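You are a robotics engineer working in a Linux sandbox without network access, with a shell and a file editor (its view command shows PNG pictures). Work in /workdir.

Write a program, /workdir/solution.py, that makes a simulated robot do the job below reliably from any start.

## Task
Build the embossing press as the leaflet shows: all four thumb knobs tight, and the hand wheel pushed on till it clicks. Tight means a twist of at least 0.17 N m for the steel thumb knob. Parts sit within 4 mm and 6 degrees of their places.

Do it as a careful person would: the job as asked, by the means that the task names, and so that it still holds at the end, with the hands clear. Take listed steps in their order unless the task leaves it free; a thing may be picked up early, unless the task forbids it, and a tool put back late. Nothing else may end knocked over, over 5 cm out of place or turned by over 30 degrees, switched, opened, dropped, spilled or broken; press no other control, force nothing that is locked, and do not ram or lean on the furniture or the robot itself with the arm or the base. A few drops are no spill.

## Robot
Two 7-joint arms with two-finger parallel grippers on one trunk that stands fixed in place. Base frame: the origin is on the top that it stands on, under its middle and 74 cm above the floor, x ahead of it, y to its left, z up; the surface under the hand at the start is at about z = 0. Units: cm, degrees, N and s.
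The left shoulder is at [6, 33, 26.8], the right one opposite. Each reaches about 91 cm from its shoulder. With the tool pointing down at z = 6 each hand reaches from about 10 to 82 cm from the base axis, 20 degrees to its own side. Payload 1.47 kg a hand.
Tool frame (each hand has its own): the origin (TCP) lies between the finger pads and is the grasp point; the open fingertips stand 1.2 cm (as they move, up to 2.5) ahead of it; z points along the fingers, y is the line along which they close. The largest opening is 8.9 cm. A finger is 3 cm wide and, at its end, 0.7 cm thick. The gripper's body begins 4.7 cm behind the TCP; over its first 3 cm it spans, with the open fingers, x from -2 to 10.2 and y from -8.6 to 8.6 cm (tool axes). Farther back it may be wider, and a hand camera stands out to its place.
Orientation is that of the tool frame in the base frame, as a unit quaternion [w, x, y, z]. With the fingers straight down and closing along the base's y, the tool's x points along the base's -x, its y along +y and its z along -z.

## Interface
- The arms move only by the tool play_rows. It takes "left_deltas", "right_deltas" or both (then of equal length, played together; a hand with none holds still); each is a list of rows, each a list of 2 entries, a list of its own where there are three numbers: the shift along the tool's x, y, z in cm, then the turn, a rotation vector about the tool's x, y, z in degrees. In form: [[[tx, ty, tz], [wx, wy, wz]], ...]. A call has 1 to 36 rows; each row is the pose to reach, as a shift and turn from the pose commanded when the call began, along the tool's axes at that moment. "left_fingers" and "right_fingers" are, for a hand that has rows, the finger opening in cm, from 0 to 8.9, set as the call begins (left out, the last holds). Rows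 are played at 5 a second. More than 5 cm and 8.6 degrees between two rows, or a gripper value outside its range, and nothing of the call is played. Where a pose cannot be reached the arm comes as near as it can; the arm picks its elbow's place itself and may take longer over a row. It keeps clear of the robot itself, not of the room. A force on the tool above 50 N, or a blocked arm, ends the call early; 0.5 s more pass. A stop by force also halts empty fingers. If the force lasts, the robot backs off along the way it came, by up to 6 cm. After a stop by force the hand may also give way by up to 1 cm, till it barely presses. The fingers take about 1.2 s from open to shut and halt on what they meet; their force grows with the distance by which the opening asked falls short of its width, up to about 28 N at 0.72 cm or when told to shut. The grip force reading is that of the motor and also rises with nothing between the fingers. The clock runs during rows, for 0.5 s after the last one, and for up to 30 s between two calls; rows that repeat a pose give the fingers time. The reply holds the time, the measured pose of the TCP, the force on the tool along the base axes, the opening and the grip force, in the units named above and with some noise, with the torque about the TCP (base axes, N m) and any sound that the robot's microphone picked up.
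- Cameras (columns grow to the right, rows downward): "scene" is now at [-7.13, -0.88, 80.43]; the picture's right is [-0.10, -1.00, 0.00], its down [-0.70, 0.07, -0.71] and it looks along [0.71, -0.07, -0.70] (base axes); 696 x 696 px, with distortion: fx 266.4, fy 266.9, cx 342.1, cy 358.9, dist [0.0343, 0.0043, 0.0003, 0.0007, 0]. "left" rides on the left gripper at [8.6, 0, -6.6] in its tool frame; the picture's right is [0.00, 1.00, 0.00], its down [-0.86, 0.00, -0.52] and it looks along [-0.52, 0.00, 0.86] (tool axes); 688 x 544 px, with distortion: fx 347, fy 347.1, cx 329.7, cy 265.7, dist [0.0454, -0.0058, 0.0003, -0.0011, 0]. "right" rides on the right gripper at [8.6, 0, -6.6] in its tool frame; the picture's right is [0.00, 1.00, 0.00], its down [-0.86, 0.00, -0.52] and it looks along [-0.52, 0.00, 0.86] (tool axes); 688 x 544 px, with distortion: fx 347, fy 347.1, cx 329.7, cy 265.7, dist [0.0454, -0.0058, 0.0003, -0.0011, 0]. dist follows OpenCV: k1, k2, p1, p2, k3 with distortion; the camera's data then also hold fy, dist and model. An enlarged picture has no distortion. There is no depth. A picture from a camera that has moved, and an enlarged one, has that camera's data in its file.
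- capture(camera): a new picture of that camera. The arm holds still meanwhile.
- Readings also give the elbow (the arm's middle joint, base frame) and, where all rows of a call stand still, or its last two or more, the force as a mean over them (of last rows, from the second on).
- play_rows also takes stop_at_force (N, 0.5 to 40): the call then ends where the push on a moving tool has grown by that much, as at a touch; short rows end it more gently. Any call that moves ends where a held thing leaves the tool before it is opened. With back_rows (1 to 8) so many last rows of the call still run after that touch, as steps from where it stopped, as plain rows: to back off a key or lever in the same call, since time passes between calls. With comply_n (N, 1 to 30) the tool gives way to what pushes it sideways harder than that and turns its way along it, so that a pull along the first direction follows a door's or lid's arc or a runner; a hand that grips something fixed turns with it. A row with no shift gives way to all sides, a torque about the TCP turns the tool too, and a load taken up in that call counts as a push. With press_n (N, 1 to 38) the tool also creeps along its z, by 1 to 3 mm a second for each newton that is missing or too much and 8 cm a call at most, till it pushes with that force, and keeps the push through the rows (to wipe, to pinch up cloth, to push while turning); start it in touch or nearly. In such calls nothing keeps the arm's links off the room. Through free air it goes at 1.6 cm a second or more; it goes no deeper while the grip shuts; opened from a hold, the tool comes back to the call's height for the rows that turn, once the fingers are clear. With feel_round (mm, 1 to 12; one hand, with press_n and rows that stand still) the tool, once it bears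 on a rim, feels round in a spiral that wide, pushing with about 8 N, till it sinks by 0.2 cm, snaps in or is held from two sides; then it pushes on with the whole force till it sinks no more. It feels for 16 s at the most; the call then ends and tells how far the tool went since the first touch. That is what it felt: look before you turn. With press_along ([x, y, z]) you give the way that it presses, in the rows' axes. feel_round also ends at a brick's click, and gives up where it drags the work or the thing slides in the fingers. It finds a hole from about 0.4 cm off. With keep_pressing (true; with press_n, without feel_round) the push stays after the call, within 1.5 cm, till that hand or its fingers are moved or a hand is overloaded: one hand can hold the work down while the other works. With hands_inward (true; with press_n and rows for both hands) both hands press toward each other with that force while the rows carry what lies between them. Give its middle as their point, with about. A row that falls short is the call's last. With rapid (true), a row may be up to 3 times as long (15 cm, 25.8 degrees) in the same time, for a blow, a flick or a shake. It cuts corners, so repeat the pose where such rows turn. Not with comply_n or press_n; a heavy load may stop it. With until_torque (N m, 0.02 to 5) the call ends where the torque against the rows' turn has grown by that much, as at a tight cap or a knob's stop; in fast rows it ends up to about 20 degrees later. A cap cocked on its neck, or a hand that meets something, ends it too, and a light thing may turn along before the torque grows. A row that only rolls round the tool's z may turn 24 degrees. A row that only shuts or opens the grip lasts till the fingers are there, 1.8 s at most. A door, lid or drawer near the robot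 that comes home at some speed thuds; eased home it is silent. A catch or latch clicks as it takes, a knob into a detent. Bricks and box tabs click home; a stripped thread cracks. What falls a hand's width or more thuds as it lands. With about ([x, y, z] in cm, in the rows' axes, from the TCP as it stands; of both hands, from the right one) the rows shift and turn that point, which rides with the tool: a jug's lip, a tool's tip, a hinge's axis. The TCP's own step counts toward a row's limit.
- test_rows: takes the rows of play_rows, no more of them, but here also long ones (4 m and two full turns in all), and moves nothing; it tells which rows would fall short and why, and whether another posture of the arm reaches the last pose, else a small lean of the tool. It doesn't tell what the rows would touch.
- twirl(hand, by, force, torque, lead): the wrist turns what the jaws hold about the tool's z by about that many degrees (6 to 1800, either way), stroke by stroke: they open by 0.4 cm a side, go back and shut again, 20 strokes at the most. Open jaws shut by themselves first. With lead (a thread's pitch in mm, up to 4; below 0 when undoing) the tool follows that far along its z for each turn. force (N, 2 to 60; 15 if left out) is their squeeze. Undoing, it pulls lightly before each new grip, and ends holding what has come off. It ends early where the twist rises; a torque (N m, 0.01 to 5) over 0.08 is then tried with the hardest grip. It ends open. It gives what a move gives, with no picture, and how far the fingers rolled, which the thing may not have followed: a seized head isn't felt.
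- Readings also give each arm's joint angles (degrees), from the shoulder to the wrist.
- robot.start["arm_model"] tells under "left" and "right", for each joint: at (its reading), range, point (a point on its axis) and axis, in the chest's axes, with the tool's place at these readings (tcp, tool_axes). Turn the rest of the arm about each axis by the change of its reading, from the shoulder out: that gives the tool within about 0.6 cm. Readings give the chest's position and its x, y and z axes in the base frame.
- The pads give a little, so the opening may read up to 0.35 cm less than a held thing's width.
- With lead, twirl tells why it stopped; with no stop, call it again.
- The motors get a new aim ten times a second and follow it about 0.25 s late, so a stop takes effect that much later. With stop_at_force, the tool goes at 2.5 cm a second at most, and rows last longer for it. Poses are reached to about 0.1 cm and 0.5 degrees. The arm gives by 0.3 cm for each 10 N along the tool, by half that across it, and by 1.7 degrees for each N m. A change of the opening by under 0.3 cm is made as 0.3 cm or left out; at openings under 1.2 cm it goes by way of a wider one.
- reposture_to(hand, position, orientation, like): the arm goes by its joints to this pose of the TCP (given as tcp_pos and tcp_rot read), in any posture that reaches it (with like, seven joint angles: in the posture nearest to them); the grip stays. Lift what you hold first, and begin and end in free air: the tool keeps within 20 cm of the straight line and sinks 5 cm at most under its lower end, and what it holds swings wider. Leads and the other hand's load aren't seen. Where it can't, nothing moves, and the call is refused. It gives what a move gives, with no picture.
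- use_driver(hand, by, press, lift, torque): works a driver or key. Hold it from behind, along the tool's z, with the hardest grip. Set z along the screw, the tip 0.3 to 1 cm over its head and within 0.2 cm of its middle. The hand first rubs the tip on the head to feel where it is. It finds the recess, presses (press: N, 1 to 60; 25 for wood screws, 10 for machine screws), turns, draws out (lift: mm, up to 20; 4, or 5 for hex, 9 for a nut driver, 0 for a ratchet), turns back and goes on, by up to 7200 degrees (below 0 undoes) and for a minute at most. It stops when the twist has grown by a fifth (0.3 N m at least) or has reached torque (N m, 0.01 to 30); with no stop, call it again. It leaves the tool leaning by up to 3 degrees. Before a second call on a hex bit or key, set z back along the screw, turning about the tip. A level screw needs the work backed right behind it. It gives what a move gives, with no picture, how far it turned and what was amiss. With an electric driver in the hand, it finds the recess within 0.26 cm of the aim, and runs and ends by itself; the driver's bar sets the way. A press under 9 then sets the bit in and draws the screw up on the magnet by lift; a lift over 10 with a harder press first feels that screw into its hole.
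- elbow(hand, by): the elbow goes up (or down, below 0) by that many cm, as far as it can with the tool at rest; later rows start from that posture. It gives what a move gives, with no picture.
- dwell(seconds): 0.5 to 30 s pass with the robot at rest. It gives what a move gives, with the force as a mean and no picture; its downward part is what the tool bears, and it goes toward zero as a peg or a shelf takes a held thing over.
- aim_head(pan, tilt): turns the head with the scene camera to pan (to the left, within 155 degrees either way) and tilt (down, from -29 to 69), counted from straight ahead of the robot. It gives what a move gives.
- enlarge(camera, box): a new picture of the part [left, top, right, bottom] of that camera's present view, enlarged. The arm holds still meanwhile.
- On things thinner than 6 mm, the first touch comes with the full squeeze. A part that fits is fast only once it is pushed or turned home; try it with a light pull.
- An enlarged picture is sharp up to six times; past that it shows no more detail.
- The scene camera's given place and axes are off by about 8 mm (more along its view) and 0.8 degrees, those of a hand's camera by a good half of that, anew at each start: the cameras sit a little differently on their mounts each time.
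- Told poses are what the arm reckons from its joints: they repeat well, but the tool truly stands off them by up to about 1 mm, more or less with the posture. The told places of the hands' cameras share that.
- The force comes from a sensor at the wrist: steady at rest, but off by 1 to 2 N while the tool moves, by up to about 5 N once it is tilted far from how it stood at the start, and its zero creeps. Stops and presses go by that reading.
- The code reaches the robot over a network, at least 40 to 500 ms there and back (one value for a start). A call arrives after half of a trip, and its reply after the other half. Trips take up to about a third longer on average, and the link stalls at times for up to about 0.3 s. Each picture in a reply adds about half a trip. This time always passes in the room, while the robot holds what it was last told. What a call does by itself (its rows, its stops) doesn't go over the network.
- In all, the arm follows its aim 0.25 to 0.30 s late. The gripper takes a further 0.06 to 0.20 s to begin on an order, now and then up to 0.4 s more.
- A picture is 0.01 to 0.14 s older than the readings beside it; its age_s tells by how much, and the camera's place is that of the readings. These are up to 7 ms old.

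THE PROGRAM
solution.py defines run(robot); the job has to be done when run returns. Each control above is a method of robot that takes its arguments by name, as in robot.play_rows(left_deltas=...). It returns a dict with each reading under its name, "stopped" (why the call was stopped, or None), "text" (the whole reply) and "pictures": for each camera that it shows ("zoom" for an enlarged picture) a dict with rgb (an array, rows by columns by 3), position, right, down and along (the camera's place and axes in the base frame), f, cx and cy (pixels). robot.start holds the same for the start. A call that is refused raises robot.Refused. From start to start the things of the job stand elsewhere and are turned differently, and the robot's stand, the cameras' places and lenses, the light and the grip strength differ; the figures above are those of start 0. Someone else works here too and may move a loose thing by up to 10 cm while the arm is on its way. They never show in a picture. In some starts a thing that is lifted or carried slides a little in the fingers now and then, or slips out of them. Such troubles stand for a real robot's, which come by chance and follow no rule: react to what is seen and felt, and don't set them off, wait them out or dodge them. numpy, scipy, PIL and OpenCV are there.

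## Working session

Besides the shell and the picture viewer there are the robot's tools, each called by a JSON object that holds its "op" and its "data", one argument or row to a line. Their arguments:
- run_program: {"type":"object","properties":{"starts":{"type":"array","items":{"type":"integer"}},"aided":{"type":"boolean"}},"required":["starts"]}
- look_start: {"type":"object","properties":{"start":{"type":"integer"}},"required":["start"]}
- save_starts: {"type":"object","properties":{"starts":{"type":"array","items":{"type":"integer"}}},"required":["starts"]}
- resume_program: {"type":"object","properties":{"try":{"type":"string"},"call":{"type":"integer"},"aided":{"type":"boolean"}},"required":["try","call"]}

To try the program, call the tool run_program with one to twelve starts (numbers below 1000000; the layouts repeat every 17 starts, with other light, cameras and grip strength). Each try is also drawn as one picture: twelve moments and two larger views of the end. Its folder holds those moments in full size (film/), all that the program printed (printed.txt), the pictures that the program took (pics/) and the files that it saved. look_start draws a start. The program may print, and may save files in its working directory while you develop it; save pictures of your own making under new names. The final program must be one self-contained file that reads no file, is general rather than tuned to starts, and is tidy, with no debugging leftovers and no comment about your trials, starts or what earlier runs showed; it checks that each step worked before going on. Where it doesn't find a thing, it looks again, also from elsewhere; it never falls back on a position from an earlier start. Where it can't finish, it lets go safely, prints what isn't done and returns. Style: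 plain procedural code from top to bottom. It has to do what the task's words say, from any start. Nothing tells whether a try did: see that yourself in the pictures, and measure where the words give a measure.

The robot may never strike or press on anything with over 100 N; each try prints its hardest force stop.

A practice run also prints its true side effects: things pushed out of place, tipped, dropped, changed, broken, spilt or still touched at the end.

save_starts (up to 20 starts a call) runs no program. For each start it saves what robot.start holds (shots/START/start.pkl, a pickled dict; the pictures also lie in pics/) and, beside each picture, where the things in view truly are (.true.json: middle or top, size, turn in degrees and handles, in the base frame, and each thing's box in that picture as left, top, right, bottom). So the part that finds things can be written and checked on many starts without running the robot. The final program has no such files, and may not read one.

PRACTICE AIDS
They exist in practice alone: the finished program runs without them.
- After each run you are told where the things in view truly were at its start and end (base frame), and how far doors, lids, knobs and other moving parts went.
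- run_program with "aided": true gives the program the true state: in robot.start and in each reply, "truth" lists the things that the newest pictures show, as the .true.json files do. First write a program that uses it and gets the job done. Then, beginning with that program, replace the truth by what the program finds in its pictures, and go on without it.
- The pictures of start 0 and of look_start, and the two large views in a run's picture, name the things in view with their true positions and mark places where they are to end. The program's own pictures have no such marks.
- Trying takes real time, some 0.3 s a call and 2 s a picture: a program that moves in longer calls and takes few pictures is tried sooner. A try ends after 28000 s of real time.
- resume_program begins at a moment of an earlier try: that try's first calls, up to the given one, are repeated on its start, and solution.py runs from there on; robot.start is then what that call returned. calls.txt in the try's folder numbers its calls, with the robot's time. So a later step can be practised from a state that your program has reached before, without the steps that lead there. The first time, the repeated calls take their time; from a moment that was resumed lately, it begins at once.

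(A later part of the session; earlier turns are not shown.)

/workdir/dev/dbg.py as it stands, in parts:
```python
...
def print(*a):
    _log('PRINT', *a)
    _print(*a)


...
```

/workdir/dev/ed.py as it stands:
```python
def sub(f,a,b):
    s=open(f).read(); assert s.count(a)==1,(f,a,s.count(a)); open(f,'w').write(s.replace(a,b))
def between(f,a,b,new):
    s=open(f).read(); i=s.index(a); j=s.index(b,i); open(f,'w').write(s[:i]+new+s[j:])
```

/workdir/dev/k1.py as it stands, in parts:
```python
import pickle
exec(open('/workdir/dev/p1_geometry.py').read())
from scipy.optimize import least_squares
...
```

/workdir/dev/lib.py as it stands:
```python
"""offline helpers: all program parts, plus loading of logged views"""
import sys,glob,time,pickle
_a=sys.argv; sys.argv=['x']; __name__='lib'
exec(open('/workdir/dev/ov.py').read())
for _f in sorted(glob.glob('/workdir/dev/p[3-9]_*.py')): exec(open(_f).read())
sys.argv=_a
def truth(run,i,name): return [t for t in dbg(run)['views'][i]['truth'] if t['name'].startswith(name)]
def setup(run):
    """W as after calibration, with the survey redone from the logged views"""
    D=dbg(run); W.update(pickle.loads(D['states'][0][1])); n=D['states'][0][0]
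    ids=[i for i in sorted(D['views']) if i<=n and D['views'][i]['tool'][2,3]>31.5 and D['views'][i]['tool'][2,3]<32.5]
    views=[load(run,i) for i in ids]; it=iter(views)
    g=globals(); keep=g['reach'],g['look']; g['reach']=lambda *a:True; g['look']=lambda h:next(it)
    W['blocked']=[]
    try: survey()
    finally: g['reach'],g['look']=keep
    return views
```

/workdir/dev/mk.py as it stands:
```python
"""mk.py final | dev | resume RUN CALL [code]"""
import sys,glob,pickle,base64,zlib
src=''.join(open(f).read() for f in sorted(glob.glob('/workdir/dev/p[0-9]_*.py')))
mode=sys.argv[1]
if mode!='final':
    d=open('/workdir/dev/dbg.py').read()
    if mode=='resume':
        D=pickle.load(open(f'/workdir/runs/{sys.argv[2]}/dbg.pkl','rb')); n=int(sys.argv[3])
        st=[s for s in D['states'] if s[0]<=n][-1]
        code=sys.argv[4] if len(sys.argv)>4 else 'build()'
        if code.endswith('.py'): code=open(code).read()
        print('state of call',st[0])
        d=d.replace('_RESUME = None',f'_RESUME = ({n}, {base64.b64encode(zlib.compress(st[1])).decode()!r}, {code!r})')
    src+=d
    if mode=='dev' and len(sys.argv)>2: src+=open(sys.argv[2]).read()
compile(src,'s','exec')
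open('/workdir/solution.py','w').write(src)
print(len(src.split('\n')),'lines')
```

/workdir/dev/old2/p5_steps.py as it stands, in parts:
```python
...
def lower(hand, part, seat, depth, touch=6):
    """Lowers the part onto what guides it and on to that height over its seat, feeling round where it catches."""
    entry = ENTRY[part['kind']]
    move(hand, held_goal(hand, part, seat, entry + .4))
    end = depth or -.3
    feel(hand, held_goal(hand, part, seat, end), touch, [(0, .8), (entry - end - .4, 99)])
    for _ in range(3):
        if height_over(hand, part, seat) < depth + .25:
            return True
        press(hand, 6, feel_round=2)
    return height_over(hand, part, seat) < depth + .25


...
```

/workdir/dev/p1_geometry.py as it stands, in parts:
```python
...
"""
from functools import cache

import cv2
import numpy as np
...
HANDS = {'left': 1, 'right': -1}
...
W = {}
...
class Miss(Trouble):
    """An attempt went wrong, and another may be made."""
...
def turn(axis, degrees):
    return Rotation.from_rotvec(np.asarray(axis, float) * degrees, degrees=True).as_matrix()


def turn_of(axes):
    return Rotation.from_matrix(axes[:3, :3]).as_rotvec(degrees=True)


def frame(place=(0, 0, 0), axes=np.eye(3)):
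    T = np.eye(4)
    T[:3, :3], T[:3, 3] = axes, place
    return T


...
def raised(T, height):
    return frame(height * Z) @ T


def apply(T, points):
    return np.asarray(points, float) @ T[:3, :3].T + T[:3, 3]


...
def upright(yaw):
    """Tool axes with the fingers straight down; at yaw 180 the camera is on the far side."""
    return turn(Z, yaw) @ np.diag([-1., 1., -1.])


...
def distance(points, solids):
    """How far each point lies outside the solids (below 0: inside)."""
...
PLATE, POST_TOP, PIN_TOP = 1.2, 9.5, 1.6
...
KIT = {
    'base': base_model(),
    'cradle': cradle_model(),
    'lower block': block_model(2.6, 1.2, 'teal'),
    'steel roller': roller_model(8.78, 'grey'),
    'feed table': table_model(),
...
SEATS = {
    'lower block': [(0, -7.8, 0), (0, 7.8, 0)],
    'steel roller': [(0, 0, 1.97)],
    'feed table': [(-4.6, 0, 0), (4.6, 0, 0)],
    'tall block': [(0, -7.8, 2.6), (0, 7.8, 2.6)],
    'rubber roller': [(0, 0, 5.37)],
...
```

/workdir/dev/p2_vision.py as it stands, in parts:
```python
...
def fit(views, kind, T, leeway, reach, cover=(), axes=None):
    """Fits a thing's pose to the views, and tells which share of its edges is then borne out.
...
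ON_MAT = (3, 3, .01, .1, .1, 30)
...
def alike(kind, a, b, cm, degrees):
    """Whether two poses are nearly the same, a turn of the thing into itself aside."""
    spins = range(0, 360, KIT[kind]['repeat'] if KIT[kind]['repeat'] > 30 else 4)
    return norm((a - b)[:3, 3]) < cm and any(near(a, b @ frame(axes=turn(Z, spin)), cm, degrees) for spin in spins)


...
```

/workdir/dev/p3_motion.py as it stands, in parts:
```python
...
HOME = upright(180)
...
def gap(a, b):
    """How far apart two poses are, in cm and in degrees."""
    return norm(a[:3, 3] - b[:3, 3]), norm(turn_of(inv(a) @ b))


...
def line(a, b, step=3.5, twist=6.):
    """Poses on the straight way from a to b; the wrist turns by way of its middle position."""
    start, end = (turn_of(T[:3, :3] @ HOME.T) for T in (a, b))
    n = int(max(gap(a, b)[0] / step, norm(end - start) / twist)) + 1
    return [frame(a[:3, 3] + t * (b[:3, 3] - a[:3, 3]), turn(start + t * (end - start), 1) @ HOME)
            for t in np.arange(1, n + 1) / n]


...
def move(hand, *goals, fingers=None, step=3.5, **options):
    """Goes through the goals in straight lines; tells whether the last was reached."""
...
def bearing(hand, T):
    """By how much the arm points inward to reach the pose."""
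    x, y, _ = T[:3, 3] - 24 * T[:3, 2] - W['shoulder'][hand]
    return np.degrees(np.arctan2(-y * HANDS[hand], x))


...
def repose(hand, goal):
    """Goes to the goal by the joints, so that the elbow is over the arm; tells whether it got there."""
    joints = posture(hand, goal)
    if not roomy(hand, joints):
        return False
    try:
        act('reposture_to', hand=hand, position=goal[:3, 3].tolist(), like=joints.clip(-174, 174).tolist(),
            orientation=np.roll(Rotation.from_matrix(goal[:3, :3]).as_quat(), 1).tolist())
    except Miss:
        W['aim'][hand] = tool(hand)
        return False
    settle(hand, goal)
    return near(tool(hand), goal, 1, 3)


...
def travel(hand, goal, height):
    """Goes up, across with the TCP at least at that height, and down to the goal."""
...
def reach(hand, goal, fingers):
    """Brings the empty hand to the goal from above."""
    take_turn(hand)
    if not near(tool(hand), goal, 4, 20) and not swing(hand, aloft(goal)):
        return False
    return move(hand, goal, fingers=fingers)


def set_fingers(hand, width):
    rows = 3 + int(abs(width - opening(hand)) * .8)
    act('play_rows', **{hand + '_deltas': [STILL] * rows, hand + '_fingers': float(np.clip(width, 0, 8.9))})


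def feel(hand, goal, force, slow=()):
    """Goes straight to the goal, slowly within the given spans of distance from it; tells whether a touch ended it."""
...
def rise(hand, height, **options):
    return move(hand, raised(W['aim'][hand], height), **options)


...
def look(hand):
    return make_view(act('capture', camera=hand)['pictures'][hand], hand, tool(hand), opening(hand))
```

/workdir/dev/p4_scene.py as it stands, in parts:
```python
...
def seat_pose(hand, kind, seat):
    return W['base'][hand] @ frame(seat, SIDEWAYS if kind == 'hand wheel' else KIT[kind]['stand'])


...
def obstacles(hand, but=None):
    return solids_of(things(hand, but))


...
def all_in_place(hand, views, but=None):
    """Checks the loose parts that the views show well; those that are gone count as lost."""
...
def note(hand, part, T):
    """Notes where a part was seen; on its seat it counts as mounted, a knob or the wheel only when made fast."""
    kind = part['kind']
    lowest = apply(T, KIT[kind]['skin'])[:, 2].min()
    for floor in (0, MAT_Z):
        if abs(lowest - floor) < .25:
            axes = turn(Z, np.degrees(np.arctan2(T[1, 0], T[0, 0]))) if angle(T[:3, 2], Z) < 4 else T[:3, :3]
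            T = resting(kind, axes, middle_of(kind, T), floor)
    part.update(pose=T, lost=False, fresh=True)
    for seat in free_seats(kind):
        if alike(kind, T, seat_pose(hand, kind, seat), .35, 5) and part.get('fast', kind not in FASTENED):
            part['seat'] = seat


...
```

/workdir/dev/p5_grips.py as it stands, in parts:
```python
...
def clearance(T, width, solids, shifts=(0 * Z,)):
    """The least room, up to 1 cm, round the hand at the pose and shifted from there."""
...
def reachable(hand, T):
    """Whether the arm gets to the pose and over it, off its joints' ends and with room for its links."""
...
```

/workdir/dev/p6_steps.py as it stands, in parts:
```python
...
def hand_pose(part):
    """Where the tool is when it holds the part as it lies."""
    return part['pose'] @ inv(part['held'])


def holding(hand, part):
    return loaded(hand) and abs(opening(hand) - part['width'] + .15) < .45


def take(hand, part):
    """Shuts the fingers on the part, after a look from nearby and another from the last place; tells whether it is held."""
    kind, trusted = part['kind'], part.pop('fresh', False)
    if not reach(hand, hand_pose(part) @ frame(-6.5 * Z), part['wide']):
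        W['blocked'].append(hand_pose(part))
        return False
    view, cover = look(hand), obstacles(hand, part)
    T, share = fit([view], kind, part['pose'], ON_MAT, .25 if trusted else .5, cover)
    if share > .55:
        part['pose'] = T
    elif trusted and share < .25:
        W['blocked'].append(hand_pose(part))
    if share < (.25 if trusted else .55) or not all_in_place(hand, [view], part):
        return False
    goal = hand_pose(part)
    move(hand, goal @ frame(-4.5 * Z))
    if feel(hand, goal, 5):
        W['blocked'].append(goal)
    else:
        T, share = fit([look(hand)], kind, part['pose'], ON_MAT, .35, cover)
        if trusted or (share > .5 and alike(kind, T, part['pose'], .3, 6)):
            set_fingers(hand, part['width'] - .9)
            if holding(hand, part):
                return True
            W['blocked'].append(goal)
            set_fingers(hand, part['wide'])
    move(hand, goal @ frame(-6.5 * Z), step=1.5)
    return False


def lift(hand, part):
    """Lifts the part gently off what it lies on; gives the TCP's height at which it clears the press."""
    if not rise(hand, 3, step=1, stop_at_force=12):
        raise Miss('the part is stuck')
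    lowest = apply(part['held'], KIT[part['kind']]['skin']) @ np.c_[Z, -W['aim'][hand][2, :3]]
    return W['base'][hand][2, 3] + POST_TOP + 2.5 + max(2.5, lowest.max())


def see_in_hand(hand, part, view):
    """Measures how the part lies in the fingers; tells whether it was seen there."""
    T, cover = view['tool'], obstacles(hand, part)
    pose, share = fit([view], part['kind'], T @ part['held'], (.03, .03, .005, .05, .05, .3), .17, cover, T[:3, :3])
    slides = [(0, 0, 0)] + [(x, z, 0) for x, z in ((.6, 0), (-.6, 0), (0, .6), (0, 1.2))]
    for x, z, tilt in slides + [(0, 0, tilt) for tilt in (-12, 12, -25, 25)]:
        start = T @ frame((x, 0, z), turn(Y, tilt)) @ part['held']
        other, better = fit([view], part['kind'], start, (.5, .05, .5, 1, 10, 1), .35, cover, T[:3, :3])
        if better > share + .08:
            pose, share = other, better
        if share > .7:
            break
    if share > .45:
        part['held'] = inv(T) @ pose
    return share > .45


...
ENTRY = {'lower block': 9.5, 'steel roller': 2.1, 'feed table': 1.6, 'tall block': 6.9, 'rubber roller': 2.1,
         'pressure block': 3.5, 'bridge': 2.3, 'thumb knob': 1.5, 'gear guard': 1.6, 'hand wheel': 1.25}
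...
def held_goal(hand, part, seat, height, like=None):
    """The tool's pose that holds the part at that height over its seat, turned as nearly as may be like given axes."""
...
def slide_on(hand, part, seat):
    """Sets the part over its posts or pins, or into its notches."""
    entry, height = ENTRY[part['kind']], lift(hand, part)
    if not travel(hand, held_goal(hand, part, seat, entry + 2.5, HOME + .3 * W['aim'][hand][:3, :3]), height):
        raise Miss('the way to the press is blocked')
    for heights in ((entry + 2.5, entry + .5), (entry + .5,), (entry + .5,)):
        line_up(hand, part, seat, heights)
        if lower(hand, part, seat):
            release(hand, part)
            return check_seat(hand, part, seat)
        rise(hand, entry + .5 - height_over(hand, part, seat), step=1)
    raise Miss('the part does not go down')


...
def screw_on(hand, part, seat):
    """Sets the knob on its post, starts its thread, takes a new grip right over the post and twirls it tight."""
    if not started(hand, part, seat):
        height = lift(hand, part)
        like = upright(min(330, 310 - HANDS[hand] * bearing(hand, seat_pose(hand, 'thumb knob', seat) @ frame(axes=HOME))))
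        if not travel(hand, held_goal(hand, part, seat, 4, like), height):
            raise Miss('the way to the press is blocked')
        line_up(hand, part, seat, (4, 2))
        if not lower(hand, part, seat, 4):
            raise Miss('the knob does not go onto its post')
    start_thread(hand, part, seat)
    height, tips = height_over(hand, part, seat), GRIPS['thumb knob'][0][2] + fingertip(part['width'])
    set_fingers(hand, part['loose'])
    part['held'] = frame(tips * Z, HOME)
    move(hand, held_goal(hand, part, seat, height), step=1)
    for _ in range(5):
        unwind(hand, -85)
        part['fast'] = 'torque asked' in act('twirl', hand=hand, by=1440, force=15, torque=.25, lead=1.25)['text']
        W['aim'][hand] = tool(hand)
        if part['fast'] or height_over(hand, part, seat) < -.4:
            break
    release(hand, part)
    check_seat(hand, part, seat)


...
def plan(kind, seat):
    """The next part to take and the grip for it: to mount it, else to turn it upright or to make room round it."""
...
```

```bash
cd /workdir/dev; cat ed.py; cp -r /workdir/dev /workdir/dev_bak_020 2>/dev/null; python3 - <<'E'
exec(open('ed.py').read())
sub('p3_motion.py','''    """Poses on the straight way from a to b; the wrist turns by way of its middle position."""
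    start, end = (turn_of(T[:3, :3] @ HOME.T) for T in (a, b))
''','''    """Poses on the straight way from a to b; in a wide turn the wrist goes by way of its middle position."""
    middle = HOME if gap(a, b)[1] > 45 else a[:3, :3]
    start, end = (turn_of(T[:3, :3] @ middle.T) for T in (a, b))
''')
sub('p3_motion.py',"turn(start + t * (end - start), 1) @ HOME)","turn(start + t * (end - start), 1) @ middle)")
sub('p5_grips.py','''            return False
    return True


def hands_for''','''            return False
    return norm(turn_of(T[:3, :3] @ HOME.T)) < 165


def hands_for''')
sub('p4_scene.py','''    part.update(pose=T, lost=False, fresh=True)
''','''    if not alike(kind, T, part.get('noted', T), 1.2, 20):
        W['blocked'] = []
    part.update(pose=T, noted=T, lost=False, fresh=True)
''')
between('p6_steps.py','def take(hand, part):','def see_in_hand','''def take(hand, part):
    """Shuts the fingers on the part, after a look from nearby and another from the last place; tells whether it is held.

    A grip that fails on a part that was just measured from all round is not tried again.
    """
    kind, trusted = part['kind'], part.pop('fresh', False)
    if not reach(hand, hand_pose(part) @ frame(-6.5 * Z), part['wide']):
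        W['blocked'].append(hand_pose(part))
        return False
    view, cover = look(hand), obstacles(hand, part)
    T, share = fit([view], kind, part['pose'], ON_MAT, .25 if trusted else .5, cover)
    if share > .55:
        part['pose'] = T
    if not all_in_place(hand, [view], part):
        return False
    goal = hand_pose(part)
    if share > (.25 if trusted else .55):
        move(hand, goal @ frame(-4.5 * Z))
        if not feel(hand, goal, 5):
            T, share = fit([look(hand)], kind, part['pose'], ON_MAT, .35, cover)
            if trusted or (share > .5 and alike(kind, T, part['pose'], .3, 6)):
                set_fingers(hand, part['width'] - .9)
                if holding(hand, part):
                    return True
                set_fingers(hand, part['wide'])
        move(hand, goal @ frame(-6.5 * Z), step=1.5)
    if trusted:
        W['blocked'].append(goal)
    return False


def lift(hand, part):
    """Lifts the part gently and, as far as there is room, brings it in from the mat's edge before it is carried high."""
    if not rise(hand, 3, step=1, stop_at_force=12):
        raise Miss('the part is stuck')
    here, (_, board, half), solids = W['aim'][hand], W['board'], obstacles(hand, part) + W['fences']
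    offset, points = (here - board)[:2, 3], apply(part['held'], KIT[part['kind']]['skin'])
    inward = np.append(offset.clip(12 - half[:2], half[:2] - 12) - offset, 0)
    way = list(takewhile(lambda T: distance(apply(T, points), solids).min() > 1.5 and clearance(T, part['width'], solids) >= 1,
                         line(here, frame(inward) @ here, 1)))
    if len(way) > 3 and reachable(hand, way[-1]):
        move(hand, way[-1])


def carry(hand, part, goal):
    """Lifts the part and takes it over the posts to the goal."""
    lift(hand, part)
    under = apply(part['held'], KIT[part['kind']]['skin']) @ np.c_[Z, -W['aim'][hand][2, :3]]
    if not travel(hand, goal, W['base'][hand][2, 3] + POST_TOP + 2.5 + max(2.5, under.max())):
        raise Miss('the way to the press is blocked')


''')
sub('p6_steps.py','''    entry, height = ENTRY[part['kind']], lift(hand, part)
    if not travel(hand, held_goal(hand, part, seat, entry + 2.5, HOME + .3 * W['aim'][hand][:3, :3]), height):
        raise Miss('the way to the press is blocked')
''','''    entry = ENTRY[part['kind']]
    carry(hand, part, held_goal(hand, part, seat, entry + 2.5, HOME + .3 * W['aim'][hand][:3, :3]))
''')
sub('p6_steps.py','''        height = lift(hand, part)
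        like = upright(min(330, 310 - HANDS[hand] * bearing(hand, seat_pose(hand, 'thumb knob', seat) @ frame(axes=HOME))))
        if not travel(hand, held_goal(hand, part, seat, 4, like), height):
            raise Miss('the way to the press is blocked')
''','''        inward = bearing(hand, seat_pose(hand, 'thumb knob', seat) @ frame(axes=HOME))
        carry(hand, part, held_goal(hand, part, seat, 4, upright(min(330, 310 - HANDS[hand] * inward))))
''')
sub('p1_geometry.py','from functools import cache\n','from functools import cache\nfrom itertools import takewhile\n')
E
python3 mk.py dev; grep -n "def take" -A32 p6_steps.py | tail -8; cat g6.py
```

```text
def sub(f,a,b):
    s=open(f).read(); assert s.count(a)==1,(f,a,s.count(a)); open(f,'w').write(s.replace(a,b))
def between(f,a,b,new):
    s=open(f).read(); i=s.index(a); j=s.index(b,i); open(f,'w').write(s[:i]+new+s[j:])
1877 lines
37-        move(hand, goal @ frame(-6.5 * Z), step=1.5)
38-    if trusted:
39-        W['blocked'].append(goal)
40-    return False
41-
42-
43-def lift(hand, part):
44-    """Lifts the part gently and, as far as there is room, brings it in from the mat's edge before it is carried high."""
import sys; A=sys.argv[1:]; sys.argv=sys.argv[:1]
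exec(open('/workdir/dev/g3.py').read())
rng=np.random.default_rng(int(A[0])); base=[]
for run in ('017_start22','017_start30','017_start26'):
    W.clear(); setup(run); base.append(pickle.dumps({k:v for k,v in W.items()}))
steps=[(k,s) for k,ss in SEATS.items() for s in ss]
EXTRA={'thumb knob':[.82*X-.57*Z],'hand wheel':[.68*X-.73*Z],'feed table':[.707*Y-.707*Z]}
for it in range(int(A[1])):
    W.clear(); W.update(pickle.loads(base[it%3])); k=rng.integers(len(steps))
    if len(A)>2: k=rng.choice([i for i,s in enumerate(steps) if A[2] in s[0]])
    def nearest(kind,seat): return min((p for p in W['parts'] if p['kind']==kind and p['seat'] is None),key=lambda p:norm(p['pose'][:3,3]-seat_pose('left',kind,seat)[:3,3]))
    for kind,seat in steps[:k]: nearest(kind,seat)['seat']=seat
    kind,seat=steps[k]; part=nearest(kind,seat); solids=obstacles('left',part); o=middle_of(kind,part['pose'])
    downs=[r[0] for r in RESTS[kind]][:6]+EXTRA.get(kind,[])
    for _ in range(3000):
        d=downs[rng.integers(len(downs))]; d=d/norm(d); ax=np.cross(d,-Z)+1e-9*Y
        R=turn(Z,rng.normal(0,25)+180*rng.integers(2) if kind not in FASTENED else rng.uniform(0,360))@turn(ax/norm(ax),angle(d,-Z))
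        if 'roller' in kind: R=turn(Z,rng.normal(0,15))@SIDEWAYS
        T=resting(kind,R,o+rng.normal(0,3.5,3)); P=apply(T,KIT[kind]['skin'])
        if distance(P,solids).min()>0 and distance(np.array([middle_of(kind,T)*(1,1,0)]),[W['board']])[0]<-1.4: break
    else: continue
    part['pose']=T; t=time.process_time()
    others=[p for p in W['parts'] if p is not part and p['kind']==kind and p['seat'] is None]
    fake=tuple(apply(inv(W['base']['left']),T[:3,3])); out=[]
    for _ in range(8):
        fake=tuple(apply(inv(W['base']['left']),part['pose'][:3,3]))
        try: p,grip,mount=plan(kind,fake)
        except Trouble: out.append('STUCK'); break
        G=p['pose']@inv(grip['held']); s=f"{'' if p is part else p['kind']} {grip['hand'][0]} w{grip['width']} t{angle(G[:3,2],-Z):.0f}"
        if mount: out.append(s+(' ok' if p is part else ' STUCK-other')); break
        goal=resting_place(grip['hand'],p,grip['held'],grip['width'])
        if goal is None: out.append('NOPLACE'); break
        p['pose']=settle_rest(p['kind'],goal@grip['held']); out.append(s+f">{angle(p['pose'][:3,2],Z):.0f}")
    else: out.append('LOOP')
    print(it,round(W['middle']),k,kind,(middle_of(kind,T)-(0,W['middle'],0))[:2].round(),'up',T[:3,2].round(1),' |'.join(out),f'{time.process_time()-t:.0f}s',flush=True)
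```

```bash
cd /workdir/dev; cat > n5.py <<'E'
exec(open('/workdir/dev/lib.py').read())
for run in sys.argv[1:]:
    W.clear(); vs=setup(run)
    for kind,seats in SEATS.items():
        for seat in seats:
            part,grip,ok=plan(kind,seat); part.update(grip); hand=part['hand']; T=hand_pose(part)
            W['aim'][hand]=raised(T,3); rise=lambda *a,**k:True; got=[]
            move=lambda h,G:got.append(G[:3,3]-W['aim'][h][:3,3])
            t=time.time(); lift(hand,part)
            print(kind,ok,hand,(T[:3,3]-(0,W['middle'],0)).round(1),turn_of(T[:3,:3]@HOME.T).round(),got,round(time.time()-t,2))
            part['seat']=seat
E
(python3 n5.py 020_start81 > /tmp/n5.txt 2>&1 &) ; timeout 500 python3 g6.py 11 30 2>&1 | cut -c1-150 | grep -E "STUCK|LOOP|NOPLACE|Error|^29"; cat /tmp/n5.txt
```

```text
6 -7 10 bridge [35. 21.] up [-0.6  0.4 -0.7] thumb knob l w2.42 t0>0 |thumb knob l w2.42 t0>0 |thumb knob l w2.42 t0>0 |STUCK 14s
12 -7 10 bridge [36. 23.] up [ 0.6  0.3 -0.7] thumb knob l w2.42 t0>0 |thumb knob l w2.42 t0>0 |thumb knob l w2.42 t0>0 |STUCK 14s
29 13 12 thumb knob [51. 19.] up [-0.7  0.7 -0. ]  l w2.42 t10>0 | l w2.42 t0 ok 3s
lower block True right [ 55.  -19.3   5.7] [ 0. -0. -0.] [array([-3.89,  0.  ,  0.  ])] 0.05
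lower block True left [55.  17.5  5.7] [-0. -0. -0.] [array([-3.91,  0.  ,  0.  ])] 0.04
steel roller True right [ 44.1 -28.4   5.5] [ -0.  -0. -90.] [] 0.01
feed table True left [57.   6.5  6.4] [ -0.  -0. -90.] [array([-4.89,  0.  ,  0.  ])] 0.11
feed table True right [57.  -8.3  6.4] [ -0.   0. -90.] [array([-4.89,  0.  ,  0.  ])] 0.11
tall block True right [ 55.1 -25.4   5.9] [-0. -0.  0.] [array([-4.89,  0.  ,  0.  ])] 0.05
tall block True left [55.1 23.5  5.9] [ 0. -0. -0.] [array([-3.92,  0.  ,  0.  ])] 0.04
rubber roller True right [ 37.  -29.4   5.5] [ -0.  -0. -90.] [] 0.01
pressure block True right [ 55.1 -31.4   3.6] [ 0. -0. 90.] [array([-4.93,  2.79,  0.  ])] 0.07
pressure block True left [55.  29.6  3.6] [ -0.  -0. -90.] [array([-3.24, -1.87,  0.  ])] 0.06
bridge True left [35.9 22.6  5.4] [ -0.   0. -90.] [array([3.92, 0.  , 0.  ])] 0.11
thumb knob True left [45.5 15.5  4.5] [-0. -0. 18.] [] 0.01
thumb knob True left [45.5 21.2  4.5] [ 0.  0. -6.] [] 0.0
thumb knob True left [45.5 26.8  4.5] [ 0.  0. -4.] [] 0.0
thumb knob True left [45.5 32.4  4.5] [  0.   0. -14.] [array([ 0.  , -5.62,  0.  ])] 0.04
gear guard True right [ 55.  -37.9   9.7] [  0.  -0. -89.] [array([-4.87,  9.36,  0.  ])] 0.13
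hand wheel True left [55.  34.9  5. ] [  0.   0. -15.] [array([-4.88, -8.08,  0.  ])] 0.07
```

```bash
cd /workdir/dev; python3 - <<'E'
exec(open('ed.py').read())
sub('p6_steps.py','''    offset, points = (here - board)[:2, 3], apply(part['held'], KIT[part['kind']]['skin'])
    inward = np.append(offset.clip(12 - half[:2], half[:2] - 12) - offset, 0)
''','''    offset, points = (here - board)[1, 3], apply(part['held'], KIT[part['kind']]['skin'])
    inward = (offset.clip(15 - half[1], half[1] - 15) - offset) * Y
''')
sub('p6_steps.py',"brings it in from the mat's edge","brings it in from the mat's end")
E
python3 n5.py 020_start81 | cut -c1-120; python3 mk.py dev
```

```text
lower block True right [ 55.  -19.3   5.7] [ 0. -0. -0.] [] 0.01
lower block True left [55.  17.5  5.7] [-0. -0. -0.] [] 0.01
steel roller True right [ 44.1 -28.4   5.5] [ -0.  -0. -90.] [] 0.01
feed table True left [57.   6.5  6.4] [ -0.  -0. -90.] [] 0.01
feed table True right [57.  -8.3  6.4] [ -0.   0. -90.] [] 0.01
tall block True right [ 55.1 -25.4   5.9] [-0. -0.  0.] [] 0.01
tall block True left [55.1 23.5  5.9] [ 0. -0. -0.] [] 0.01
rubber roller True right [ 37.  -29.4   5.5] [ -0.  -0. -90.] [] 0.01
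pressure block True right [ 55.1 -31.4   3.6] [ 0. -0. 90.] [array([0.  , 5.79, 0.  ])] 0.07
pressure block True left [55.  29.6  3.6] [ -0.  -0. -90.] [array([ 0. , -5.8,  0. ])] 0.07
bridge True left [35.9 22.6  5.4] [ -0.   0. -90.] [] 0.01
thumb knob True left [45.5 15.5  4.5] [-0. -0. 18.] [] 0.01
thumb knob True left [45.5 21.2  4.5] [ 0.  0. -6.] [] 0.0
thumb knob True left [45.5 26.8  4.5] [ 0.  0. -4.] [] 0.01
thumb knob True left [45.5 32.4  4.5] [  0.   0. -14.] [array([ 0.  , -8.62,  0.  ])] 0.05
gear guard True right [ 55.  -37.9   9.7] [  0.  -0. -89.] [array([ 0.  , 12.36,  0.  ])] 0.14
hand wheel True left [55.  34.9  5. ] [  0.   0. -15.] [array([  0.  , -11.08,   0.  ])] 0.08
1877 lines
```

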